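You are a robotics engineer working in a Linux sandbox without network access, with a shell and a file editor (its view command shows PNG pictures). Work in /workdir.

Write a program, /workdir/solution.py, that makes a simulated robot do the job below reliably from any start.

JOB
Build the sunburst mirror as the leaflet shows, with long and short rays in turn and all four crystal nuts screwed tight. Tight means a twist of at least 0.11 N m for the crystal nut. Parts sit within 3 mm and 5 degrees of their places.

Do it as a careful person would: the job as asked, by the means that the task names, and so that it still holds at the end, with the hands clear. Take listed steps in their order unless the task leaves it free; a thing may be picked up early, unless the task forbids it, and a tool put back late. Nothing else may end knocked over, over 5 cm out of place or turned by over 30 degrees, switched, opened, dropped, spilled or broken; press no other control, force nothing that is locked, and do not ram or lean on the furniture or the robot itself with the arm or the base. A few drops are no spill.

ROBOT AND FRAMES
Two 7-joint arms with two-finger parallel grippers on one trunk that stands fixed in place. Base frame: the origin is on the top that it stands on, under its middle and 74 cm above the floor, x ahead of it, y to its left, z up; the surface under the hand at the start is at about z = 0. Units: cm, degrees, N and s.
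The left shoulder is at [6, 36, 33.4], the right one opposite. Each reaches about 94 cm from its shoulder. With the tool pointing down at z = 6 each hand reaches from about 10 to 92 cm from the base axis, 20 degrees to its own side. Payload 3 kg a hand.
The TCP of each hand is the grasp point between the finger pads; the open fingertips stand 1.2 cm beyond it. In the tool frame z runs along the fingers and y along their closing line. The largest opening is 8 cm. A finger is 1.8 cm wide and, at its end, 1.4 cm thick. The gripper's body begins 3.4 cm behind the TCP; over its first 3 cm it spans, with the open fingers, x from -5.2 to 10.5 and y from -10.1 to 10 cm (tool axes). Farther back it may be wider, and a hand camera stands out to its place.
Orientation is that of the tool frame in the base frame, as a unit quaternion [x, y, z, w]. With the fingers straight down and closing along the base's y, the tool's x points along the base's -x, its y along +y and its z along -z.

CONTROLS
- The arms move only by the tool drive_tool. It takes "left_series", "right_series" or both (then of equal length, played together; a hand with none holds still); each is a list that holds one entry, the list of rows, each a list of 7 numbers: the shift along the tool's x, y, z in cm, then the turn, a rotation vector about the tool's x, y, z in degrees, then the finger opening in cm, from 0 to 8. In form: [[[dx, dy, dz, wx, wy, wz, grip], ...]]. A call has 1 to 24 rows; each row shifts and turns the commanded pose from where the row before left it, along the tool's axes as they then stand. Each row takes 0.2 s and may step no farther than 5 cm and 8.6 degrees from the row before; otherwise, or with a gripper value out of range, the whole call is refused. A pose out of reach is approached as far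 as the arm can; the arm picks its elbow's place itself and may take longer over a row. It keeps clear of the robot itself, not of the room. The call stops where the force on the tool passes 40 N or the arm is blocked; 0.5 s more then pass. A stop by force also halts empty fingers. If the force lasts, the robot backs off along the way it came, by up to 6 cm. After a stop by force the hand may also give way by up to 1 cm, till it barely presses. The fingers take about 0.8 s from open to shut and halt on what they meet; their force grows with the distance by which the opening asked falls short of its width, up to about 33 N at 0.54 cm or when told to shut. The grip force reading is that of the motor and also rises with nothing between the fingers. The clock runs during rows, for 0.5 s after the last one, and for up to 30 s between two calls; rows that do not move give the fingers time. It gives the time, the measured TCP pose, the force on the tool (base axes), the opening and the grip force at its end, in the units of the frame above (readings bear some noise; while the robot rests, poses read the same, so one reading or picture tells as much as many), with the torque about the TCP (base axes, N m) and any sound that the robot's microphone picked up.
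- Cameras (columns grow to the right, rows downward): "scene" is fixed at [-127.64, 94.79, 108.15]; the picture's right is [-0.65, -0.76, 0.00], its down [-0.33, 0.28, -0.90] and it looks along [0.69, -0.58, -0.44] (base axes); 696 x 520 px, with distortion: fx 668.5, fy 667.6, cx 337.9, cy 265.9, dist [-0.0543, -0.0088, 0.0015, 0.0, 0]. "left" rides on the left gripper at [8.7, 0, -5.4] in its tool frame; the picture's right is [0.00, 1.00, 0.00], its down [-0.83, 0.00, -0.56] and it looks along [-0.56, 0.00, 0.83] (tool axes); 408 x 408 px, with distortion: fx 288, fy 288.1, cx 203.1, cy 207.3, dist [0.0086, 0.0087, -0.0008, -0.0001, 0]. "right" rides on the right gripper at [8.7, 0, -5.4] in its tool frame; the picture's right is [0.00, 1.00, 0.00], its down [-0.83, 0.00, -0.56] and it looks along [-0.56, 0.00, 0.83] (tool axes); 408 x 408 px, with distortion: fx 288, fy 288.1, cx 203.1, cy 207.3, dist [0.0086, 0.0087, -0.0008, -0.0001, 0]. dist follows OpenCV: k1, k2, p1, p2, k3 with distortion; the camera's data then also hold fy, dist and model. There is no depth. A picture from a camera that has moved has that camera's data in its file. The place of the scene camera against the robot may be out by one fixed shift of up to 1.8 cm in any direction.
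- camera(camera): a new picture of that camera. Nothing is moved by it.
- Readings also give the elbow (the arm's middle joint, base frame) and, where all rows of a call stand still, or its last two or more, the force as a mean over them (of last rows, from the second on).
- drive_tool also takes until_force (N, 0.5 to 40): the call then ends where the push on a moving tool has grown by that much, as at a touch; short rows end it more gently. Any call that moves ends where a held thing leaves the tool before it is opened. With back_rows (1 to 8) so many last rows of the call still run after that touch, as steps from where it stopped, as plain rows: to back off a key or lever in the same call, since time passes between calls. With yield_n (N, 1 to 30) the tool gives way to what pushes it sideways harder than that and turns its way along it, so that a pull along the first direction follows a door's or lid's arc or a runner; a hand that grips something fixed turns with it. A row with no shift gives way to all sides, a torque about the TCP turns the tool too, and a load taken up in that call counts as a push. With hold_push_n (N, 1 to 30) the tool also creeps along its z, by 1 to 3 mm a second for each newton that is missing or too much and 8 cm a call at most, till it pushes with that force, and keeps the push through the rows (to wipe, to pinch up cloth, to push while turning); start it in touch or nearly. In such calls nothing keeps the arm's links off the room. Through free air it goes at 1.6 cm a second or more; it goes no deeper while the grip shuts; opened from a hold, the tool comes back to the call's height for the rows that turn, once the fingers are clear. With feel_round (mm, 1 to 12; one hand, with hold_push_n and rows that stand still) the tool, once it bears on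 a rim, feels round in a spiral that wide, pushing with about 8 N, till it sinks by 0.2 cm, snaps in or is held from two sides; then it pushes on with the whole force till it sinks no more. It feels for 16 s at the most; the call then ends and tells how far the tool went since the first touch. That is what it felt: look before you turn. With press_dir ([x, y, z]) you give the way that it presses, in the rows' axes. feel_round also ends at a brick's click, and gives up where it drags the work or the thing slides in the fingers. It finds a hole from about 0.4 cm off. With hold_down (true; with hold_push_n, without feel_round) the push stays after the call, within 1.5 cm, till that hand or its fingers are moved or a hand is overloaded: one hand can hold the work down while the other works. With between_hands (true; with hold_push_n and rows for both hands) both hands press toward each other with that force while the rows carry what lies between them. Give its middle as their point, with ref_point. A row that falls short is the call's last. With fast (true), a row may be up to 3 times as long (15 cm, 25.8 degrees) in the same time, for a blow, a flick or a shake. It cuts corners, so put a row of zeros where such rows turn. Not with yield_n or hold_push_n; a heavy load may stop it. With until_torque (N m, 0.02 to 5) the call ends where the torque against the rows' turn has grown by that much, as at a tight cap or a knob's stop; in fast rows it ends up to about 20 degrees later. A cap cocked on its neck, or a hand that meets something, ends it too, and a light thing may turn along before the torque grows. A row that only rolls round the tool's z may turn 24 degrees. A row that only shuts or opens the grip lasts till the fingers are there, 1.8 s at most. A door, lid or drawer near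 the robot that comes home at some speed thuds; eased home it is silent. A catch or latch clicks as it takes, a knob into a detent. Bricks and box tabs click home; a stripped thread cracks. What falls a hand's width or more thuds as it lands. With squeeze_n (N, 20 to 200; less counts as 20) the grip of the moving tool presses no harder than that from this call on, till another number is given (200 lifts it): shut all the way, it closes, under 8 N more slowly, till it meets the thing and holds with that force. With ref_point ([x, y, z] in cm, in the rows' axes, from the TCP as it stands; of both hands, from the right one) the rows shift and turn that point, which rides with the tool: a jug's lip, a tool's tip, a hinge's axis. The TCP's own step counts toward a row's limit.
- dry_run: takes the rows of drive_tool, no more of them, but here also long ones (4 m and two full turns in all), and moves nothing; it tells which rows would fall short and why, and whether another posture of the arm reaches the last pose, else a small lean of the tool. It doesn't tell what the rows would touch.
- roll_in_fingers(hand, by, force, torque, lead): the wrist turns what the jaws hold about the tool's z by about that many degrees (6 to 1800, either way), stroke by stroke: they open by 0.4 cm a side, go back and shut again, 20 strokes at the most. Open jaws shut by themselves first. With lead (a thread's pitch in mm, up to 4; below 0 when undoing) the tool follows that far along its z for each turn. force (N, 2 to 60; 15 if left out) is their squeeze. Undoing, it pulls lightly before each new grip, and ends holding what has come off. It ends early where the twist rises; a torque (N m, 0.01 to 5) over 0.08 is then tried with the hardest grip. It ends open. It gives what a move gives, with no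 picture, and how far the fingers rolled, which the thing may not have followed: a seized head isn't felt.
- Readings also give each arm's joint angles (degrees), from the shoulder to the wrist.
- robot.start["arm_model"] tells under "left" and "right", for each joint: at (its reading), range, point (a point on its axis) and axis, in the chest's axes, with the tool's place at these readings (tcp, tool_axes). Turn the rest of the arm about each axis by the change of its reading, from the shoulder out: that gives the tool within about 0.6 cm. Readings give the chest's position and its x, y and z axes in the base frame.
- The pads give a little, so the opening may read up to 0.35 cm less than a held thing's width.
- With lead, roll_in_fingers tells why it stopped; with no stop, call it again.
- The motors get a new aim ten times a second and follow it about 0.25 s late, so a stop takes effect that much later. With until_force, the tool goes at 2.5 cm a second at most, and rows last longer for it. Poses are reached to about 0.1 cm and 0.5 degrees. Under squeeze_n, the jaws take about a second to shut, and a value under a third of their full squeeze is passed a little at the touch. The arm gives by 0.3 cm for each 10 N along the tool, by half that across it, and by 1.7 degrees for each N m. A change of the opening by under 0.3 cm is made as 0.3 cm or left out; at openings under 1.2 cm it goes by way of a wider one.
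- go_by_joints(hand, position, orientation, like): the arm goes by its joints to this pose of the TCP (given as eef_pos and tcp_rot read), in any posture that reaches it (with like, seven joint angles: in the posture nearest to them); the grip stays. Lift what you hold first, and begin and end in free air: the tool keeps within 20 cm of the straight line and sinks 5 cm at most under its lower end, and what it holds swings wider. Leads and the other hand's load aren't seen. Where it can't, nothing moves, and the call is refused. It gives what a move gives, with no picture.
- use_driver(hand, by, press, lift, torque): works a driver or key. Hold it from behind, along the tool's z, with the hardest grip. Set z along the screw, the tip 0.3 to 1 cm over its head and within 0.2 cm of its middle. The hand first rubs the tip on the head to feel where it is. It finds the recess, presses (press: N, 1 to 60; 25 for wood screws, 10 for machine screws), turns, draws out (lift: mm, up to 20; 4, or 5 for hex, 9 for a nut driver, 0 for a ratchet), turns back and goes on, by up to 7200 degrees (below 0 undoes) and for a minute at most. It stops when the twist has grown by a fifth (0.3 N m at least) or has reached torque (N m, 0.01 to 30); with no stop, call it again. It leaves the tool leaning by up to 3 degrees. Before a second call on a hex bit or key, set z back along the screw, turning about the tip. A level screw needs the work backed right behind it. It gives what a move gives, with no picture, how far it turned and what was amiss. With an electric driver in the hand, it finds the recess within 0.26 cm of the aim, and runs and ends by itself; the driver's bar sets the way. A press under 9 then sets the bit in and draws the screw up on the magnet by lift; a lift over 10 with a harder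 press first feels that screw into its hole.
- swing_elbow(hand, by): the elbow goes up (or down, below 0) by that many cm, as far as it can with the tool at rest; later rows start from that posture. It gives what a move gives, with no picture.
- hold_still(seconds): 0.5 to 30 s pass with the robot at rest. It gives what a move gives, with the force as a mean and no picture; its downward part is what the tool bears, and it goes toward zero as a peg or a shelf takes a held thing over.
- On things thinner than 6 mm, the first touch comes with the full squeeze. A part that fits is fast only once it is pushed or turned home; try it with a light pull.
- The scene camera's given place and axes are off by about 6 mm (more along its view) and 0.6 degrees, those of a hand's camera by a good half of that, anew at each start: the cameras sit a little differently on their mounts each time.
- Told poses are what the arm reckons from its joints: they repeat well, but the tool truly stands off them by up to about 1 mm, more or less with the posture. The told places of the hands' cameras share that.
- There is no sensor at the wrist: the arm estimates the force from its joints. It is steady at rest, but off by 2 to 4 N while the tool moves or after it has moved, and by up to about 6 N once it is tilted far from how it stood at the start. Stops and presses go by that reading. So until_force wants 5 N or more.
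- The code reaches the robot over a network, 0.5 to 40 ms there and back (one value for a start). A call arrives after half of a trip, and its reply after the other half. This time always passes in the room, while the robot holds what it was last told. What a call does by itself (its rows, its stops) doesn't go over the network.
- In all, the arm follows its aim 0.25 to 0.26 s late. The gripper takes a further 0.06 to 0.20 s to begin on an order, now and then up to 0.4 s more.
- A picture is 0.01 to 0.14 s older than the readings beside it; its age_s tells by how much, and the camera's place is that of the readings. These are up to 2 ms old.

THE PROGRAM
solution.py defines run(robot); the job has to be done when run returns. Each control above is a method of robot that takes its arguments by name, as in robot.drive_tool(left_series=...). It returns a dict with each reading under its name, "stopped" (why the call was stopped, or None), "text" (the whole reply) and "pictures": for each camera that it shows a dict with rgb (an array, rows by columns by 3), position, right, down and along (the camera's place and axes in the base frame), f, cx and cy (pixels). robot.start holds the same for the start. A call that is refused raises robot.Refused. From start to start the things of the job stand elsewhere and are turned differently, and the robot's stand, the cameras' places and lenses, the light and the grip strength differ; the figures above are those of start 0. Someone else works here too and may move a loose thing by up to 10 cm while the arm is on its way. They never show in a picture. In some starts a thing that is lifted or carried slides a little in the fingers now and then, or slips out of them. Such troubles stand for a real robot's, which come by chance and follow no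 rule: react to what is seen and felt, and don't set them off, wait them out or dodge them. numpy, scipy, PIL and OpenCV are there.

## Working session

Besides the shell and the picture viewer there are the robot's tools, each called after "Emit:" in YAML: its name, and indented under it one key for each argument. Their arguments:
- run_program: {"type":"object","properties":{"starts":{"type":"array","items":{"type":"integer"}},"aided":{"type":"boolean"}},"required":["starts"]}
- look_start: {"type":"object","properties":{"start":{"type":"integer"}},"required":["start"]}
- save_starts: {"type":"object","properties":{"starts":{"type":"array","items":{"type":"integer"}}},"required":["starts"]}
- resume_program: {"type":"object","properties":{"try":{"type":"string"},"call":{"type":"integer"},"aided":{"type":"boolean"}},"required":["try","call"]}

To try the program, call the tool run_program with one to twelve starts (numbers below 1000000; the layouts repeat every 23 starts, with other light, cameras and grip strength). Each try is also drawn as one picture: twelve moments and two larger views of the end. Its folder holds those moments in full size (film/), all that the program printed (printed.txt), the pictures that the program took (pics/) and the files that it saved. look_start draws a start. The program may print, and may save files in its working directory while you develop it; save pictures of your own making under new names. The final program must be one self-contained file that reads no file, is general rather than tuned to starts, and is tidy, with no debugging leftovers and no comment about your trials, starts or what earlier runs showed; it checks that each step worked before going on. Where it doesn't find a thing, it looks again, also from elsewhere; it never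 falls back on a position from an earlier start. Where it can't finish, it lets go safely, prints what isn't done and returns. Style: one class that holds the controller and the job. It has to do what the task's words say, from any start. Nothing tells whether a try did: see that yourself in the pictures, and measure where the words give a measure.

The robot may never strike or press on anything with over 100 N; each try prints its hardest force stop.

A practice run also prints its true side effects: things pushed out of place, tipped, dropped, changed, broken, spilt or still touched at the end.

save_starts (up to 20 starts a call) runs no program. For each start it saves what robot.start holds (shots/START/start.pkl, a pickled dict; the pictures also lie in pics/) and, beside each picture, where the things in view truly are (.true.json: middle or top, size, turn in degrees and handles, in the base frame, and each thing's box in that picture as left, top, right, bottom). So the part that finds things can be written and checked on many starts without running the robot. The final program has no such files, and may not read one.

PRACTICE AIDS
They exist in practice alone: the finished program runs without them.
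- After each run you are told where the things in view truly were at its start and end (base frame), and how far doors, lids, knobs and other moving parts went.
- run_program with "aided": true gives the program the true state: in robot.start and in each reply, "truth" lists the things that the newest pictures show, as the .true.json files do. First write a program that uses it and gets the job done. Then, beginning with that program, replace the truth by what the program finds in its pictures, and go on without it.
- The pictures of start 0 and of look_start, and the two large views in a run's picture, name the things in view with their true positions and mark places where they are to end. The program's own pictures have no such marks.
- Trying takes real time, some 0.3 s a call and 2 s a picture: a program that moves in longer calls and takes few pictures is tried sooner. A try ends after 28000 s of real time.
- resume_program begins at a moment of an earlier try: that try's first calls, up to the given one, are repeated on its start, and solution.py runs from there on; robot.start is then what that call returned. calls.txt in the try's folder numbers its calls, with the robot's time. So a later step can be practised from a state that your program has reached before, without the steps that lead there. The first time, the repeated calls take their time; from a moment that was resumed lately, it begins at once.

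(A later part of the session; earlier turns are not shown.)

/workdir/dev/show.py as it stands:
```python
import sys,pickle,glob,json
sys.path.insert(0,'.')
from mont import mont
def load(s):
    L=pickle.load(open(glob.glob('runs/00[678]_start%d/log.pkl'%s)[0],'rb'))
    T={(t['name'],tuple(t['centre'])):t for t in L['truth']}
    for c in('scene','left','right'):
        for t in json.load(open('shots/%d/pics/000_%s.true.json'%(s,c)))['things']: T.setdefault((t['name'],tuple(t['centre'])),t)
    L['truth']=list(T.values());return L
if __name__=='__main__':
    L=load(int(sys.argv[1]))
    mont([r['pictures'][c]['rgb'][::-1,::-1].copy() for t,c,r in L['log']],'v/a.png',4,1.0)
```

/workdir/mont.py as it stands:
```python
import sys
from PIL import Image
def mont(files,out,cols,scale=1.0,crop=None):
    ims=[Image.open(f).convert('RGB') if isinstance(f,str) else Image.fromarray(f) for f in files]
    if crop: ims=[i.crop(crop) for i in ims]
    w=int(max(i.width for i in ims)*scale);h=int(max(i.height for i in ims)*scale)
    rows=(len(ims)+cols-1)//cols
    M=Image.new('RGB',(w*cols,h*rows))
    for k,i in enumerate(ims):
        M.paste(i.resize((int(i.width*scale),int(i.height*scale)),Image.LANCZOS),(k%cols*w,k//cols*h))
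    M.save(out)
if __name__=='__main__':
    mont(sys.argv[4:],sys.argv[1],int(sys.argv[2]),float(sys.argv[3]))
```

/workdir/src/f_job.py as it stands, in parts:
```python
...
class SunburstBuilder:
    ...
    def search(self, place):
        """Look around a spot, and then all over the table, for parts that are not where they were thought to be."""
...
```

```bash
cd /workdir; cat src/d_map.py src/e_arm.py; cat build.py dev/m5.py dev/wrap.py ed.py
```

```text
# ---------------------------------------------------------------- the height map

CELL, TALL = 0.25, 99.0
MAP_CORNER, MAP_SHAPE = np.array([-25.0, -130.0]), (460, 1040)


def map_points(z=0.0):
    rows, columns = np.indices(MAP_SHAPE)
    return np.stack([MAP_CORNER[0] + rows * CELL, MAP_CORNER[1] + columns * CELL, np.full(MAP_SHAPE, z)], -1)


def map_cells(points):
    cells = np.clip(np.round((np.asarray(points)[..., :2] - MAP_CORNER) / CELL), 0, np.array(MAP_SHAPE) - 1)
    return cells[..., 0].astype(int), cells[..., 1].astype(int)


def carve_heights(views, parts):
    """Upper bounds on the height of everything but the parts: space is free where the table shows through it.

    Glare hides the colours, so it passes for the table only far from anything unknown.
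    """
    masks = []
    for view in views:
        known = covered(view, placed_solids(parts), 6)
        unknown = cv2.medianBlur(np.uint8((view.maps["filled"] > 0.5) & view.clear & ~known), 5)
        glare = (view.image.min(2) > 235) & (cv2.distanceTransform(1 - unknown, cv2.DIST_L2, 5) < 45)
        free = cv2.medianBlur(np.uint8(((view.maps["table"] > 0.3) & ~glare | known) & view.clear), 5)
        _, labels, stats, _ = cv2.connectedComponentsWithStats(free)
        masks.append((free > 0) & (stats[labels, cv2.CC_STAT_AREA] > 2500))
    heights = np.full(MAP_SHAPE, TALL)
    for z in (0, 1, 2, 3, 4, 5, 6, 8, 10, 12, 14, 17, 20):
        unproven = heights == TALL
        points = map_points(z)[unproven]
        free = np.any([sample(mask, project(view, points)) > 0.9 for view, mask in zip(views, masks)], 0)
        heights[unproven] = np.where(free, z, TALL)
    heights = cv2.morphologyEx(heights, cv2.MORPH_OPEN, np.ones((3, 3), np.uint8))
    for leaflet in find_leaflets(heights):
        heights = lean_leaflet(heights, leaflet)
    return heights


def with_robot(heights, bases):
    """Draw in the robot's mast, which looks like the table, and the bases of its arms."""
    x, y, _ = map_points().transpose(2, 0, 1)
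    for base in bases:
        away = np.hypot(x - base[0, 3], y - base[1, 3])
        heights = np.where((away < 11) & (x > base[0, 3] - 2), np.minimum(heights, 2), heights)
        heights[away < 8.25] = 14
        heights[away < 6] = TALL
    heights[np.hypot(np.maximum(x, 0), y) < 5.5] = 10
    heights[np.hypot(np.maximum(x + 2, 0), y) < 3] = TALL
    return heights


def find_leaflets(heights):
    """Poses of the middles of the leaflets' feet: straight edges of their width with bare table before them."""
    taken, half = np.float32(heights > 0), LEAFLET_WIDTH / 2
    span = np.linspace(1 - half, half - 1, 21)
    behind, before = box((0.8, 2.0, 5.0), span, [0]), box((-0.8, -1.6), span, [0])
    beside = box((1.0, 2.0), (-half - 0.8, half + 0.8), [0])
    border = map_points()[cv2.morphologyEx(taken, cv2.MORPH_GRADIENT, np.ones((2, 2))) > 0]
    border = border[(border[:, 0] > 30) & (border[:, 0] < 65)]
    candidates = []
    for yaw in range(-30, 31, 2):
        inside, ahead, aside = (taken[map_cells(border[:, None] + carry(pose(yaw=yaw), points))].mean(1)
                                for points in (behind, before, beside))
        score = inside - ahead - 0.05 * aside
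        candidates += [(score[index], yaw, border[index]) for index in np.flatnonzero(score > 0.88)]
    leaflets = []
    for _, yaw, middle in sorted(candidates, key=lambda candidate: -candidate[0]):
        foot = pose(*middle, yaw)
        if all(distance(foot, other) > half for other in leaflets):
            edge = carry(np.linalg.inv(foot), border)
            edge = edge[(abs(edge[:, 0]) < 1.2) & (abs(edge[:, 1]) < half - 3)]
            slope, depth = np.polyfit(edge[:, 1], edge[:, 0], 1)
            leaflets.append(foot @ pose(x=depth - CELL / 2, yaw=-np.degrees(slope)))
    return leaflets


def lean_leaflet(heights, leaflet):
    """A leaflet leans back, which leaves room above its foot that no view from the front can prove."""
    depth, side, _ = carry(np.linalg.inv(leaflet), map_points()).transpose(2, 0, 1)
    sheet = (depth > -1) & (depth < 22) & (abs(side) < LEAFLET_WIDTH / 2 + 2) & (heights > 0)
    return np.where(sheet, np.clip(depth * LEAFLET_SLOPE + 0.8, 0, LEAFLET_TOP), heights)


def with_parts(heights, parts):
    heights = heights.copy()
    for corners in placed_solids(parts):
        rows, columns = map_cells(corners)
        window = heights[rows.min():rows.max() + 1, columns.min():columns.max() + 1]
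        mask = cv2.fillConvexPoly(np.zeros(window.shape, np.uint8), cv2.convexHull(
            np.int32(np.stack([columns - columns.min(), rows - rows.min()], 1))), 1) > 0
        window[mask] = np.maximum(window[mask], corners[:, 2].max())
    return heights


def grown(heights, margin):
    return cv2.dilate(heights, disk(margin / CELL))


def room_around(taken):
    """For each cell of the map, the distance to the nearest one that is taken."""
    return cv2.distanceTransform(np.uint8(~taken), cv2.DIST_L2, 5) * CELL


# ------------------------------------------------------------------- the arm

WRIST_STRETCH = 17.0    # how much farther than its last joint the hand turns when the elbow helps
WRIST = prism(((9, 17), (9, 28)), 12)


def arm_model(start, side):
    model, chest = start["arm_model"][side], pose(*start["chest position"])
    chest[:3, :3] = np.array(start["chest axes"]).T
    axes = np.array(model["axis"]) @ chest[:3, :3].T
    axes /= np.linalg.norm(axes, axis=1, keepdims=True)
    tool = pose(*model["tcp"])
    tool[:3, :3] = np.array(model["tool_axes"]).T
    points = carry(chest, model["point"])
    return SimpleNamespace(at=np.array(model["at"]), limits=np.array(model["range"]), points=points, axes=axes,
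                           hand=chest @ tool @ HAND_TO_TOOL, base=pose(*points[0, :2]), sense=np.sign(axes[0, 2]))


def forward(arm, joints):
    """The hand's pose and the joints' points and axes."""
    turn, shift, points, axes = np.eye(3), np.zeros(3), [], []
    for point, axis, angle in zip(arm.points, arm.axes, np.radians(joints - arm.at)):
        points.append(turn @ point + shift)
        axes.append(turn @ axis)
        turn = turn @ cv2.Rodrigues(axis * angle)[0]
        shift = points[-1] - turn @ point
    hand = np.eye(4)
    hand[:3, :3], hand[:3, 3] = turn @ arm.hand[:3, :3], turn @ arm.hand[:3, 3] + shift
    return hand, np.array(points), np.array(axes)


def polar(arm, hand):
    """A hand's pose as (radius, bearing, z, yaw against the bearing, pitch, roll) about the arm's base."""
    x, y, z = hand[:3, 3] - arm.base[:3, 3]
    yaw, pitch, roll = Rotation.from_matrix(hand[:3, :3]).as_euler("ZYX", degrees=True)
    bearing, middle = np.degrees(np.arctan2(y, x)), -arm.sense * arm.limits[6].mean()
    return np.array([np.hypot(x, y), bearing, z, middle + wrap(yaw - bearing - middle), pitch, roll])


def from_polar(arm, radius, bearing, z, yaw=0.0, pitch=0.0, roll=0.0):
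    return arm.base @ pose(yaw=bearing) @ pose(radius, 0, z, yaw, pitch, roll)


def solve_joints(arm, hand):
    """Joint angles with the elbow upright that bring the hand to a pose, or None."""
    radius, bearing, _, yaw, _, _ = polar(arm, hand)
    joints = np.array([arm.sense * bearing, radius - 20, 0, np.clip(200 - 1.5 * radius, 60, 165), 0, 35,
                       -arm.sense * yaw])
    for _ in range(25):
        reached, points, axes = forward(arm, joints)
        miss = np.r_[hand[:3, 3] - reached[:3, 3], 20 * cv2.Rodrigues(hand[:3, :3] @ reached[:3, :3].T)[0][:, 0]]
        if np.linalg.norm(miss) < 0.02:
            slack = np.array([-3, -3, 0, -4, -3, -3, WRIST_STRETCH + 1])
            return joints if (abs(joints - arm.limits.mean(1)) <= np.ptp(arm.limits, axis=1) / 2 + slack).all() else None
        slopes = np.vstack([np.cross(axes, reached[:3, 3] - points).T, 20 * axes.T]) * [1, 1, 0, 1, 1, 1, 1]
        step = np.degrees(slopes.T @ np.linalg.solve(slopes @ slopes.T + 0.5 * np.eye(6), miss))
        joints = joints + step * min(1, 25 / abs(step).max())
    return None


def hand_points(opening):
    """Points on the outside of the hand."""
    fingers = box((-0.9, 0, 0.9), opening / 2 + np.array([0, 0.7, 1.4]), [-1.2])
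    shanks = box((-1.0, 1.0), [opening / 2 + 2.6], [2.5])
    return np.vstack([fingers, fingers * [1, -1, 1], shanks, shanks * [1, -1, 1],
                      box((-3.0, 0, 3.0), np.linspace(-10, 10, 11), (3.5, 9.5)),
                      box((-10.5, -8.5, -6.5, 5.2), (-2.2, 0, 2.2), (3.5, 8.5)),
                      ring(5.5, 13, 8)])


def wrist_points(arm, hand):
    """Points in space around the wrist, which stands off from the hand toward the arm's base."""
    outward = (hand[:3, 3] - arm.base[:3, 3]) * [1, 1, 0]
    return carry(hand, WRIST) - 3 * outward / np.linalg.norm(outward)


def underside(kind):
    """Points on the bottom of a part."""
    if kind in GEM_AT:
        return box(np.linspace(RAY_START, GEM_AT[kind] + 0.8, 12), (-0.7, 0.7), [0])
    radius = max(abs(corners[:, 0]).max() for corners in solids(kind))
    return np.vstack([ring(radius, 0, 8 + 4 * round(radius)), ring(radius / 2, 0, 12)])


def footprint(part):
    return carry(part.pose, underside(part.kind))


def runs_into(points, part, margin):
    """Whether some of the points come within a margin of a part that lies on the table."""
    low = points[points[:, 2] < max(corners[:, 2].max() for corners in solids(part.kind)) + 0.3]
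    return len(low) > 0 and KDTree(footprint(part)[:, :2]).query(low[:, :2])[0].min() < margin


def straight(start, end, step=1.0):
    """Poses along a straight move, without its start."""
    change = offset(start, end)
    count = int(max(np.linalg.norm(change[:3]) / step, np.linalg.norm(change[3:]) / (4 * step))) + 1
    return [start @ nudge(change * (index + 1) / count) for index in range(count)]


def through(*stops, step=1.0):
    """Poses along straight moves through stops, without the first."""
    return [place for start, end in zip(stops, stops[1:]) for place in straight(start, end, step)]


def swing(arm, stops):
    """Poses along a move round the arm's base through polar stops, without its start."""
    path = []
    for start, end in zip(stops, stops[1:]):
        size = abs(end - start) * [1, max(start[0], end[0]) / 57, 1, 0.3, 0.3, 0.3]
        if size.max() > 1e-6:
            path += [from_polar(arm, *stop) for stop in np.linspace(start, end, int(np.linalg.norm(size)) + 2)[1:]]
    return path

import sys,glob,base64,zlib
s=''.join(open(f).read() for f in sorted(glob.glob('src/[a-z]_*.py')))
if len(sys.argv)>1:
    s+='\n\nimport base64,zlib\nRESUME=%s\n'%('zlib.decompress(base64.b64decode(%r))'%base64.b64encode(zlib.compress(open(sys.argv[2],'rb').read())) if len(sys.argv)>2 else None)
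    s+="TRACED='survey search find_disc calibrate_close recognise free_up clear_away pick park draw_out slide_disc choose_spot put_in line_up add rise check_seated turn_nut tighten turn_to turn_over inspect measure_held sink'.split()\n"
    s+=open('dev/wrap.py').read()+open('dev/%s.py'%sys.argv[1]).read()
open('solution.py','w').write(s);compile(s,'solution.py','exec')
def main(j):
    j.choose_arm();j.survey();j.calibrate_close();checkpoint(j,'survey');j.place_disc();j.calibrate_close();checkpoint(j,'placed')
    for kind,count in KIT.items():
        for _ in range(count): j.add(kind)
        checkpoint(j,kind.split()[0])
    j.tighten_nuts();j.rise()


# ================= development wrapper =================
import pickle, time, traceback, os
np.set_printoptions(precision=2, suppress=True, linewidth=200)
LOG = open('dev.log', 'w'); VIEWS = []; JOB = [None]; DEPTH = [0]
def say(*a):
    j = JOB[0]
    print('%6.1f' % j.reading['time'], '  ' * DEPTH[0] + ' '.join(str(x) for x in a), file=LOG, flush=True)
def P(T): return '(%.2f,%.2f,%.2f y%.1f t%.1f)' % (*T[:3, 3], yaw_of(T), tilt_of(T))
def S(x):
    if isinstance(x, np.ndarray) and x.shape == (4, 4): return P(x)
    if isinstance(x, SimpleNamespace): return '%s%s' % (x.kind, P(x.pose)) if hasattr(x, 'kind') else 'v%s' % getattr(x, 'number', '?')
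    if isinstance(x, np.ndarray) and x.size > 20: return 'arr'
    if isinstance(x, (list, tuple)): return '[' + ' '.join(map(S, x[:8])) + ']'
    return str(x)
def trace(name):
    f = getattr(SunburstBuilder, name)
    def g(self, *a, **k):
        say(name, *map(S, a)); DEPTH[0] += 1; t = time.process_time()
        try: r = f(self, *a, **k)
        finally: DEPTH[0] -= 1
        t = time.process_time() - t
        if r is not None and r is not True or t > 9: say('<' + name, S(r), 'cpu%.0f' % t)
        return r
    setattr(SunburstBuilder, name, g)
for n in TRACED:
    if hasattr(SunburstBuilder, n): trace(n)
_call = SunburstBuilder.call
def call(self, control, **k):
    _call(self, control, **k); r = self.reading; s = self.side; JOB[0].calls += 1
    note = r['stopped'] or ''
    if control not in ('drive_tool', 'go_by_joints', 'hold_still', 'swing_elbow') or 'out of reach' in r['text'] or k.get('feel_round'):
        note += ' | ' + ' '.join(l for l in r['text'].split('\n') if not l.startswith(('left_', 'right_', 'chest', 'head', 'time', 'right joints', 'left joints')))
    say('.%d %s' % (JOB[0].calls, control[:5]), len(k[s + '_series'][0]) if control == 'drive_tool' else '', P(self.hand), 'w%.2f' % self.width, 'F', r[s + '_force'], 'T', r[s + '_wrist_torque'][2], 'q', np.round(r[s + '_joint angles']).astype(int)[[1, 2, 3, 6]], note)
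SunburstBuilder.call = call
_look = SunburstBuilder.look
def look(self):
    v = _look(self); v.number = len(VIEWS); JOB[0].calls += 1
    VIEWS.append(dict(pic=PIC[0]['pictures'][self.side], hand=v.hand, opening=v.opening, mount=self.mount, tone=self.tone, fits=[], truth=PIC[0].get('truth'), time=self.reading['time'],
                      held=self.held and SimpleNamespace(**vars(self.held)), disc=self.disc and self.disc.pose, fitted=[SimpleNamespace(**vars(p)) for p in self.fitted], loose=[SimpleNamespace(**vars(p)) for p in self.loose]))
    say('look v%d' % v.number, )
    return v
SunburstBuilder.look = look
_fit = fit_edges
def fit_edges(views, kind, start, *a, **k):
    f = _fit(views, kind, start, *a, **k); who = sys._getframe(1).f_code.co_name
    if who not in ('fit_rough', 'calibrate') or sys._getframe(2).f_code.co_name in ('<genexpr>', 'calibrate_close') and (who == 'calibrate' or a[0][5] == 8):
        say('fit', kind, 'q%.2f n%d' % (f.quality, f.count), 'd', offset(start, f.pose), P(f.pose), '' if f.mount is None else offset(np.eye(4), f.mount))
        for v in views: VIEWS[v.number]['fits'].append((kind, f.pose, f.quality, who))
    return f
import sys
PIC = [None]
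def checkpoint(job, name):
    state = {k: v for k, v in vars(job).items() if k not in ('robot', 'reading')}
    pickle.dump(state, open('state_%s_%d.pkl' % (name, job.calls), 'wb')); say('CHECKPOINT', name, job.calls)
def run(robot):
    class Proxy:
        def __getattr__(s, n): return getattr(robot, n)
        def camera(s, **k): PIC[0] = robot.camera(**k); return PIC[0]
    job = SunburstBuilder.__new__(SunburstBuilder)
    if RESUME:
        vars(job).update(pickle.loads(RESUME)); job.robot = Proxy(); job.reading = robot.start
    else:
        job.__init__(Proxy()); job.calls = 0
    JOB[0] = job
    try: main(job)
    except Exception:
        say(traceback.format_exc()); print(traceback.format_exc().strip().split('\n')[-1][:120])
    finally:
        print('t', job.reading['time'], 'fitted', len(job.fitted), 'cpu %.0f' % time.process_time())
        pickle.dump(VIEWS, open('views.pkl', 'wb'))
        if job.ground is not None: checkpoint(job, 'end')
"""tiny editing helper"""
import re
def rep(f,a,b,n=1):
    f='src/'+{'a':'a_geometry','b':'b_kit','c':'c_vision','d':'d_map','e':'e_arm','f':'f_job'}[f]+'.py';s=open(f).read()
    assert s.count(a)>=1 and (n==0 or s.count(a)==n),(s.count(a),a[:60]);open(f,'w').write(s.replace(a,b))
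def fn(f,name,new):
    """replace a function or method by new text"""
    f='src/'+{'a':'a_geometry','b':'b_kit','c':'c_vision','d':'d_map','e':'e_arm','f':'f_job'}[f]+'.py';s=open(f).read()
    m=re.search(r'^( *)def %s\(.*?(?=^\1[^ \n]|^[^ \n]|\Z)'%name,s,re.S|re.M);assert m,name
    old=m.group(0);tail=old[len(old.rstrip('\n')):]
    open(f,'w').write(s[:m.start()]+(new.strip('\n')+tail if new.strip() else '')+s[m.end():])
```

```bash
cd /workdir; cat ev.py L.sh; cat dev/mv.py dev/vw.py dev/zoom.py; ls runs | tail -40
```

```text
"""short event list of a run: only the unusual things"""
import sys,re
for r in sys.argv[1:]:
    print('==',r);out=[]
    for l in open(f'runs/{r}/dev.log'):
        l=re.sub(' +',' ',l.strip());t=l.split(' ')[0]
        m=re.match(r'[\d.]+ (<?\w+)(.*)',l)
        if m and m[1] in('park','search','draw_out','slide_disc','find_disc','survey','rise','free_up','add','tighten','turn_over'):
            out.append(m[1][:5]+('' if m[1]!='add' else m[2][1])+'@%d'%float(t))
        elif m and m[1][0]=='<' and m[2].startswith(' False') and m[1] not in('<pick','<line_up'): out.append('!'+m[1][1:8])
        elif 'passed its limit' in l: out.append('F'+re.search(r'limit at (\d+)',l)[1])
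        elif 'blocked' in l: out.append('BLK')
    print(re.sub(r'(add\w@\d+ )(?:add\w@\d+ )+(add\w@\d+)',r'\1.. \2',' '.join(out)))
#!/bin/bash
# L.sh RUN t0 t1 [width]
sed -E 's/ +/ /g; s/-0\. /0 /g; s/ 0\. / 0 /g' runs/$1/dev.log | awk -v a=$2 -v b=$3 '$1+0>=a&&$1+0<=b' | cut -c1-${4:-190}
__name__='x'
exec(open('dev/vw.py').read())
ims=[]
for a in sys.argv[1:]:
    r,ts=a.split(':');V=loadv(r)
    for t in ts.split(','):
        i=int(t) if t[0]!='t' else next(k for k,d in enumerate(V) if d['time']>=float(t[1:]))
        v=mk(V[i]);im=draw(v,[] if os.environ.get('RAW') else [(k,P_) for k,P_,q,w in sorted(V[i]['fits'],key=lambda f:-f[2])[:2]],2,False)
        cv2.putText(im,'%s v%d'%(r[-2:],i),(8,24),0,.8,(255,0,0),2);ims.append(im)
n=len(ims);mont(ims,'v/a.png',2 if n<=4 else 3 if n<=9 else 4,1 if n<=2 else .75 if n<=4 else .6 if n<=9 else .45)
exec(open('dev/off.py').read())
def loadv(run):
    import glob
    d=glob.glob('runs/'+run+'*')[0] if not os.path.isdir('runs/'+run) else 'runs/'+run
    return pickle.load(open(d+'/views.pkl','rb'))
import os
def mk(d):
    v=make_view(d['pic'],d['hand'],d['opening']);set_mount(v,d['mount']);classify(v,d['tone'] if d['tone'] is not None else table_tone([v]));v.rgb=np.asarray(d['pic']['rgb']);v.d=d
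    return v
if __name__=='__main__':
    V=loadv(sys.argv[1]);ims=[];raw='raw' in sys.argv;sc=2
    idx=[int(a) for a in sys.argv[2:] if a.lstrip('-').isdigit()]
    for i in idx:
        v=mk(V[i]);im=draw(v,[] if raw else [(k,P) for k,P,q,w in V[i]['fits']],sc,not raw)
        cv2.putText(im,'v%d'%i,(8,24),0,.8,(255,0,0),2);ims.append(im)
    n=len(ims);mont(ims,'v/a.png',2 if n<=4 else 3 if n<=9 else 4,1 if n<=2 else .75 if n<=4 else .6 if n<=9 else .45)
def loadj(run,name='end'):
    f=sorted(glob.glob('runs/%s/state_%s_*.pkl'%(run,name)))[-1]
    j=SunburstBuilder.__new__(SunburstBuilder);vars(j).update(pickle.load(open(f,'rb')));j.reading={};return j
def sethand(j,T):
    j.reading=dict(j.reading);j.reading[j.side+'_eef_pos']=T[:3,3];j.reading[j.side+'_tcp_rot']=Rotation.from_matrix((T@HAND_TO_TOOL)[:3,:3]).as_quat()
    j.reading[j.side+'_joint angles']=solve_joints(j.arm,T);j.reading[j.side+'_width']=2.4
def P(T): return '(%.2f,%.2f,%.2f y%.1f t%.1f)' % (*T[:3, 3], yaw_of(T), tilt_of(T))
def show_map(j,out='v/a.png',sc=2):
    H=with_parts(j.ground,j.loose+j.assembly())
    im=cv2.applyColorMap(np.uint8(np.clip(np.sqrt(H)*45,0,255)),cv2.COLORMAP_TURBO)[...,::-1].copy();im[H==0]=255;im[H>=TALL]=60
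    im[(H>0)&(j.ground==0)]=(200,0,200)
    if j.spot is not None:
        r,c=map_cells(j.spot[:3,3]);cv2.circle(im,(int(c),int(r)),int(WORK_ROOM/CELL),(0,160,0),1)
    r,c=map_cells(j.arm.base[:3,3]);cv2.circle(im,(int(c),int(r)),4,(255,0,0),-1)
    im=im[60:420,max(0,c-300):c+300][::-1,::-1].copy()
    if out: mont([im],out,1,sc)
    return im
"""zoom.py RUN idx..: crop round the held part with the fits drawn"""
import sys
args=sys.argv[1:];__name__='x'
exec(open('dev/vw.py').read())
ims=[]
for a in args:
    run,idx=a.split(':');V=loadv(run)
    for i in map(int,idx.split(',')):
        v=mk(V[i]);im=draw(v,[(k,T) for k,T,q,w in V[i]['fits']],3,False)[250:1050,212:1012].copy()
        cv2.putText(im,'%s:%d'%(run[-2:],i),(8,24),0,.8,(255,0,0),2);ims.append(im)
mont(ims,'v/a.png',2 if len(ims)<=4 else 3,.9 if len(ims)<=4 else .62)
009_start4
010_start0
010_start4
011_start0
011_start4
012_start0
013_start0
014_start1
014_start12
014_start15
014_start17
014_start20
014_start21
014_start4
014_start8
015_start0
016_start24
016_start25
016_start27
016_start29
016_start30
016_start31
016_start35
016_start38
016_start39
016_start40
016_start43
016_start44
017_start25
017_start35
017_start38
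017_start39
017_start40
017_start43
017_start44
017_start46
017_start49
017_start51
017_start55
017_start59
```

```bash
cd /workdir; grep -n "held thing left" runs/01[4-7]_start*/dev.log | cut -c1-260
```

```text
runs/014_start4/dev.log:843: 575.3       .383 drive 14 (27.90,-7.48,4.77 y51.4 t0.3) w0.00 F [-0.6, 1.7, -2.1] T -0.05 q [ 12  14 161  16] stopped in row 5 (right hand): the held thing left the tool; the commanded pose is now the measured one
runs/016_start35/dev.log:407: 341.1     .228 drive 24 (39.17,-22.04,5.70 y69.4 t0.5) w0.00 F [0.3, -0.9, 0.1] T -0.1 q [ 10   7 162 -40] stopped in row 21 (right hand): the held thing left the tool; the commanded pose is now the measured one
runs/016_start35/dev.log:753: 570.3     .385 drive 24 (41.87,-37.86,5.69 y-5.2 t0.4) w0.00 F [0.1, -1.0, -0.2] T -0.16 q [ 10  -5 162   0] stopped in row 13 (right hand): the held thing left the tool; the commanded pose is now the measured one
runs/016_start35/dev.log:780: 603.3     .402 drive 24 (40.52,-26.41,5.68 y24.2 t0.1) w0.00 F [-0.9, -0.8, 1.3] T -0.08 q [ 10   7 162  -4] stopped in row 24 (right hand): the held thing left the tool; the commanded pose is now the measured one
runs/016_start43/dev.log:904: 629.9     .439 drive 24 (35.49,0.38,4.07 y-120.3 t0.4) w0.00 F [0.2, 0.2, 0.4] T 0.22 q [ 26  27 141 -43] stopped in row 4 (left hand): the held thing left the tool; the commanded pose is now the measured one
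runs/016_start43/dev.log:1080: 778.2     .543 drive 10 (33.01,59.65,5.56 y44.2 t0.2) w0.00 F [-1.1, 1.1, 0.5] T 0.14 q [ 10 -14 162  -8] stopped in row 4 (left hand): the held thing left the tool; the commanded pose is now the measured one
runs/016_start44/dev.log:144: 150.2   .103 drive 9 (54.41,-0.48,3.80 y-37.7 t0.3) w0.00 F [0.5, 0.2, 0.9] T -0.12 q [ 37   9 113   6] stopped in row 4 (left hand): the held thing left the tool; the commanded pose is now the measured one
runs/016_start44/dev.log:1083: 797.4     .533 drive 3 (61.12,-4.17,3.63 y-86.7 t0.2) w0.00 F [1.3, -1.2, 0.5] T -0.19 q [ 49  17  93 -40] stopped in row 3 (left hand): the held thing left the tool; the commanded pose is now the measured one
runs/017_start35/dev.log:87: 121.2   .68 drive 5 (21.47,-1.36,4.16 y66.0 t0.4) w0.00 F [0.8, 0.4, 0.7] T -0.24 q [ 15   2 158   4] stopped in row 4 (right hand): the held thing left the tool; the commanded pose is now the measured one
runs/017_start35/dev.log:262: 268.0   .163 drive 12 (18.28,9.17,3.62 y86.6 t0.4) w0.00 F [2.0, 0.6, 0.5] T 0.03 q [ 23  -7 141 -18] stopped in row 9 (right hand): the held thing left the tool; the commanded pose is now the measured one
runs/017_start35/dev.log:647: 560.4     .349 drive 12 (37.75,-12.63,4.06 y-120.4 t0.0) w0.00 F [0.6, -0.9, -0.8] T -0.03 q [  23   38  151 -164] stopped in row 12 (right hand): the held thing left the tool; the commanded pose is now the measured one
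runs/017_start43/dev.log:782: 576.0     .381 drive 15 (40.79,45.23,3.71 y-91.5 t0.4) w0.00 F [0.1, -0.4, -0.6] T 0.01 q [ 14   6 161 -99] stopped in row 11 (left hand): the held thing left the tool; the commanded pose is now the measured one
runs/017_start44/dev.log:1511:1120.0     .652 drive 24 (40.95,59.57,8.37 y36.4 t0.4) w0.00 F [0.4, -1.0, 0.2] T 0.04 q [ 10  -2 152   2] stopped in row 4 (left hand): the held thing left the tool; the commanded pose is now the measured one
runs/017_start44/dev.log:1717:1365.3     .735 drive 18 (27.28,-2.43,6.44 y-27.1 t0.0) w0.00 F [0.4, -0.6, 0.0] T 0.14 q [ 16  -8 148  28] stopped in row 10 (left hand): the held thing left the tool; the commanded pose is now the measured one
runs/017_start46/dev.log:235: 237.9   .148 drive 24 (34.98,-20.79,13.77 y105.5 t31.8) w0.00 F [1.6, 2.3, -1.3] T -0.19 q [ -6  11 160 -35] stopped in row 4 (right hand): the held thing left the tool; the commanded pose is now the measured one
```

```bash
cd /workdir; cat > /tmp/mh.py <<'E'
import re,glob,numpy as np
for d in sorted(glob.glob('runs/01[67]_start*')):
    L=open(d+'/dev.log').read().split('\n');out=[]
    for i,l in enumerate(L):
        if ' measure_held' in l and '<' not in l:
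            fits=[]
            for k in L[i+1:i+7]:
                m=re.search(r'fit (long ray|short ray|mirror|bezel|nut) q([\d.]+) n\d+ d \[(.*?)\]',k)
                if not m: break
                fits.append((m[1],float(m[2]),np.array(m[3].split(),float)))
            if not fits: continue
            best=0
            for n,f in enumerate(fits[1:],1):
                if f[1]>fits[best][1]+.05: best=n
            k,q,dd=fits[best]
            if best or abs(dd[2])>.1 or np.linalg.norm(dd[3:5])>1.5 or q<.7: out.append('%s@%d g%d q%.2f>%.2f z%.2f t%.1f x%.2f'%(k[0],float(l.split()[0]),best,fits[0][1],q,dd[2],np.linalg.norm(dd[3:5]),dd[0]))
    if out: print(d[5:],' | '.join(out[:7]),len(out))
E
python /tmp/mh.py; grep -h -A8 "slide_disc" runs/017_start{38,46,51}/dev.log | grep -E "w0\.[2-6]" | cut -c1-130 | head
```

```text
016_start24 n@592 g0 q0.65>0.65 z0.02 t0.1 x0.02 | n@593 g0 q0.68>0.68 z0.01 t0.2 x-0.05 | n@955 g0 q0.68>0.68 z0.03 t0.2 x0.01 | n@1155 g0 q0.66>0.66 z0.01 t0.0 x0.14 4
016_start27 m@554 g0 q0.62>0.62 z-0.02 t0.2 x-0.01 | n@594 g0 q0.68>0.68 z-0.02 t0.2 x-0.08 | n@1175 g0 q0.66>0.66 z0.01 t0.4 x0.01 3
016_start29 n@902 g0 q0.56>0.56 z0.00 t0.4 x0.04 | n@1082 g0 q0.61>0.61 z0.01 t0.4 x0.05 2
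016_start30 s@413 g0 q0.63>0.63 z0.04 t0.3 x0.31 | s@414 g0 q0.58>0.58 z0.02 t0.2 x0.00 | n@608 g0 q0.68>0.68 z0.01 t0.1 x-0.02 | n@850 g0 q0.68>0.68 z0.00 t0.2 x0.02 | n@872 g0 q0.64>0.64 z0.01 t0.1 x0.02 | n@891 g0 q0.58>0.58 z0.00 t0.1 x0.00 | n@893 g0 q0.59>0.59 z0.00 t0.2 x-0.02 11
016_start31 n@855 g0 q0.56>0.56 z0.00 t0.1 x-0.05 | n@858 g0 q0.42>0.42 z0.01 t0.2 x0.09 2
016_start35 l@292 g0 q0.62>0.62 z0.02 t0.4 x0.17 | n@1082 g0 q0.67>0.67 z0.00 t0.1 x0.15 | n@1085 g0 q0.57>0.57 z0.01 t0.3 x-0.02 3
016_start43 s@152 g0 q0.62>0.62 z-0.01 t0.2 x0.01 | s@481 g0 q0.57>0.57 z-0.03 t0.1 x-0.29 | s@483 g0 q0.61>0.61 z-0.03 t0.1 x-0.28 | n@1127 g0 q0.54>0.54 z-0.01 t0.3 x0.03 | n@1130 g0 q0.68>0.68 z-0.00 t0.2 x0.03 | n@1152 g0 q0.66>0.66 z0.01 t0.0 x0.03 | n@1172 g0 q0.44>0.44 z-0.01 t0.1 x0.09 8
016_start44 n@1247 g0 q0.54>0.54 z0.00 t0.1 x-0.04 | n@1250 g0 q0.43>0.43 z-0.00 t0.1 x0.01 2
017_start25 l@271 g1 q0.83>0.95 z-0.08 t0.1 x-0.01 | s@535 g2 q0.85>0.96 z0.01 t1.9 x-0.01 | n@677 g2 q0.79>0.87 z0.01 t1.1 x0.00 | n@1122 g4 q0.76>0.84 z0.11 t0.5 x0.12 4
017_start35 l@455 g1 q0.82>0.89 z0.02 t0.5 x-0.02 1
017_start39 l@117 g2 q0.78>0.95 z-0.03 t3.0 x0.12 | l@184 g2 q0.80>0.95 z0.00 t2.5 x0.09 2
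017_start40 l@391 g1 q0.83>0.90 z0.02 t0.0 x-0.03 | l@462 g3 q0.63>0.95 z0.25 t1.8 x-0.11 2
017_start43 s@191 g1 q0.67>0.77 z-0.21 t0.2 x0.08 | l@310 g1 q0.81>0.94 z-0.15 t0.4 x0.03 | s@376 g4 q0.78>0.85 z-0.14 t0.6 x0.33 | s@549 g1 q0.80>0.98 z-0.06 t0.1 x0.02 4
017_start44 s@194 g2 q0.68>0.88 z-0.01 t2.1 x0.06 | l@276 g1 q0.70>0.86 z0.18 t0.1 x0.01 | l@412 g2 q0.77>0.89 z-0.02 t1.0 x0.06 | l@413 g2 q0.84>0.95 z-0.03 t0.7 x0.00 | l@529 g2 q0.80>0.93 z-0.03 t2.6 x0.09 | s@647 g2 q0.82>0.89 z-0.03 t0.6 x0.05 | s@648 g1 q0.75>0.82 z-0.15 t0.3 x0.04 11
017_start46 l@452 g1 q0.79>0.95 z-0.22 t0.2 x0.06 | s@548 g3 q0.77>0.84 z-0.05 t0.4 x-0.27 | s@577 g1 q0.51>0.93 z0.37 t0.2 x0.02 | s@796 g2 q0.80>1.00 z0.00 t3.4 x0.14 | n@1101 g4 q0.78>0.84 z0.05 t1.1 x0.13 5
017_start51 n@702 g4 q0.75>0.83 z0.05 t1.3 x-0.11 1
017_start55 l@330 g3 q0.80>0.93 z-0.02 t0.6 x-0.31 | l@393 g2 q0.84>0.91 z-0.01 t1.6 x0.12 2
017_start59 s@151 g1 q0.82>0.95 z0.08 t0.3 x0.07 | s@505 g2 q0.82>0.98 z0.00 t1.1 x-0.03 | n@823 g1 q0.74>0.82 z0.04 t0.1 x0.01 | n@1351 g1 q0.85>0.97 z0.05 t0.1 x0.03 4
 215.9   .136 drive 2 (25.92,-27.84,3.62 y3.0 t32.0) w0.42 F [-1.3, 0.1, 1.4] T 0.1 q [  9 -15 166  -1] 
 221.9   .137 drive 24 (24.43,-8.69,3.61 y3.3 t32.0) w0.42 F [-2.2, 0.8, -0.3] T -0.28 q [ 17   0 150  14] 
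 276.7   .172 drive 2 (27.62,-38.96,3.61 y-1.3 t31.9) w0.43 F [2.5, 1.2, 1.7] T 0.17 q [  9  -6 165  -2] 
 282.8   .173 drive 24 (28.28,-19.70,3.64 y-1.0 t31.9) w0.43 F [2.7, -1.2, -1.1] T -0.1 q [ 14  15 158  12] 
 184.2   .118 drive 2 (35.42,-28.24,3.66 y-31.4 t11.7) w0.41 F [-2.3, 0.7, -0.9] T -0.02 q [ 13 -31 162   4] 
 189.5   .119 drive 24 (43.77,-11.20,3.58 y-31.3 t12.0) w0.44 F [-3.4, 0.7, -0.9] T 0.09 q [ 25 -24 138  27] 
```

```bash
cd /workdir; cat dev/sim.py; cat dev/off.py
```

```text
"""kinematic test of the planner on the surveyed maps, with random moves of parts"""
exec(open('dev/off.py').read())
import traceback,collections
class Fake:
    def __init__(s,st): s.start=st;s.Refused=KeyError
    def dry_run(s,**k): return dict(text='every row is in reach')
class Sim(SunburstBuilder):
    def sethand(j,T):
        j.reading=dict(j.reading,stopped=None);j.reading[j.side+'_eef_pos']=T[:3,3];j.reading[j.side+'_tcp_rot']=Rotation.from_matrix((T@HAND_TO_TOOL)[:3,:3]).as_quat()
        q=solve_joints(j.arm,T)
        if q is not None: j.reading[j.side+'_joint angles']=q
        else: j.ev['noik']+=1
    def call(j,c,**k):
        if c=='drive_tool':
            T=j.hand@HAND_TO_TOOL
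            for r in k[j.side+'_series'][0]: T=T@nudge(r[:6])
            j.sethand(T@HAND_TO_TOOL);j.reading[j.side+'_width']=max(j.opening,j.w if j.opening==0 else 0)
            if j.held: j.top=max(j.top,j.hand[2,3])
    def look(j): return None
    def track(j,v,p): return True
    def track_disc(j,v): return True
    def measure_held(j,v): return True
    def is_seated(j,*a): return True
    def turn_nut(j,*a): return True
    def take_stock(j,*a): pass
    def jump(j,g): j.sethand(g);return True
    def find_disc(j): assert j.look_down_on(j.disc.pose,22) is None
    def relocate(j,p): j.ev['drag']+=1
    def pick(j,p):
        if j.rng.uniform()<j.pm and not hasattr(p,'moved'):
            p.moved=1;H=j.obstacles([p])
            for _ in range(50):
                T=pose(*carry(pose(yaw=j.rng.uniform(0,360)),[j.rng.uniform(4,10),0,0]))@p.pose
                if not grown(H,.5)[map_cells(carry(T,underside(p.kind)))].any(): p.pose=T;j.ev['moved']+=1;break
        j.w=HELD_WIDTH[p.kind];j.last=p;return super().pick(p)
    def park(j,*a): j.ev['park']+=1;return super().park(*a)
    def clear_away(j,*a): j.ev['clear']+=1;return super().clear_away(*a)
    def slide_disc(j): j.w=.45;j.ev['slide']+=1;super().slide_disc();j.disc.pose=pose(*j.spot[:2,3],0,yaw_of(j.disc.pose))
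    def follow(j,path):
        if j.held:
            z=max(p[2,3] for p in path)
            if z>12: j.ev['high']+=1
        return super().follow(path)
def make(s,seed=0,pm=0):
    H,parts,hand=pickle.load(open(f'v/map{s}.pkl','rb'));st=pickle.load(open(f'shots/{s}/start.pkl','rb'))
    j=Sim(Fake(st));j.side=hand;j.ev=collections.Counter();j.rng=np.random.default_rng(seed*100+s);j.pm=pm;j.w=0;j.top=0
    P=map_points();H=H.copy();H[(np.hypot(P[...,0]+2,P[...,1])<10.6)&(P[...,0]>-7)]=0
    if hand=='left': H[(P[...,0]>-1)&(P[...,0]<30)&(P[...,1]<-6)&(P[...,1]>-45)&(np.hypot(P[...,0]-6,P[...,1]+36)>9)&((P[...,0]>5)|(P[...,1]>-27))]=0
    j.ground=with_robot(H,[a.base for a in j.arms.values()])
    j.disc=[p for p in parts if p.kind=='disc'][0];j.loose=[p for p in parts if p.kind!='disc']
    j.sethand(from_polar(j.arm,36,0,31,0,27));return j
if __name__=='__main__':
  seed,pm=int(sys.argv[1]),float(sys.argv[2])
  for s in map(int,sys.argv[3:]):
    j=make(s,seed,pm);t=time.time();msg='ok'
    try:
        j.place_disc()
        for k,n in KIT.items():
            for _ in range(n): j.add(k)
        j.tighten_nuts()
    except RuntimeError as e: msg=str(e)+' '+str(polar(j.arm,j.last.pose)[:4].round())+str(j.last.pose[:2,3].round())
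    print(s,j.side[0],len(j.fitted),'spot',polar(j.arm,j.disc.pose)[:2].round(),dict(j.ev),'%.0fs'%(time.time()-t),msg,flush=True)
"""offline helpers"""
import sys,pickle,glob,time
sys.path.insert(0,'dev');sys.path.insert(0,'.')
from show import load
from mont import mont
for f in sorted(glob.glob('src/[a-y]_*.py')): exec(compile(open(f).read(),f,'exec'),globals())
np.set_printoptions(precision=2,suppress=True,linewidth=160)
def hand_of(reply,h):
    T=pose(*reply[h+'_eef_pos']);T[:3,:3]=Rotation.from_quat(reply[h+'_tcp_rot']).as_matrix();return T@HAND_TO_TOOL
def survey_views(s):
    L=load(s);d=pickle.load(open(f'shots/{s}/start.pkl','rb'));out=[]
    for t,c,r in L['log']:
        v0=make_view(d['pictures'][c],np.eye(4),8);M=np.linalg.solve(v0.told,hand_of(d,c))
        v=make_view(r['pictures'][c],np.eye(4),8);v.hand=v.told@M;set_mount(v,np.eye(4));v.tag=t;v.cam=c;v.rgb=r['pictures'][c]['rgb'];out.append(v)
    return L,out
NAMES={'long gold ray':'long ray','short silver ray':'short ray','gold-rimmed mirror':'mirror','copper bezel':'bezel','crystal nut':'nut','backing disc':'disc'}
def true_parts(T):
    out=[]
    for t in T:
        if t['name'] in NAMES:
            k=NAMES[t['name']];P=pose(*t['centre'][:2],0,t['yaw'])
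            if k in GEM_AT: P=P@pose(x=-(GEM_AT[k]+.78+RAY_START)/2)
            out.append(SimpleNamespace(kind=k,pose=P))
    return out
def draw(v,items,sc=2,mask=True):
    im=cv2.resize(v.rgb,None,fx=sc,fy=sc,interpolation=cv2.INTER_CUBIC)
    if mask:
        for c in cv2.findContours(np.uint8(~v.clear),cv2.RETR_LIST,cv2.CHAIN_APPROX_NONE)[0]: cv2.polylines(im,[c*sc],True,(255,255,0),1)
    for k,P in items:
        for u in project(v,carry(P,edges_of(k,eye_in(v,P))[:,:3])): cv2.circle(im,tuple(np.round((u+.5)*sc-.5).astype(int).tolist()),1 if sc>1 else 0,(0,255,0),-1)
    return im
```

```bash
cd /workdir; export OMP_NUM_THREADS=1 OPENBLAS_NUM_THREADS=1; RAW=1 python dev/mv.py 017_start43:115,144 017_start35:81,82 017_start44:177,193 017_start25:128 017_start40:71,72
```

```text
(no output)
```

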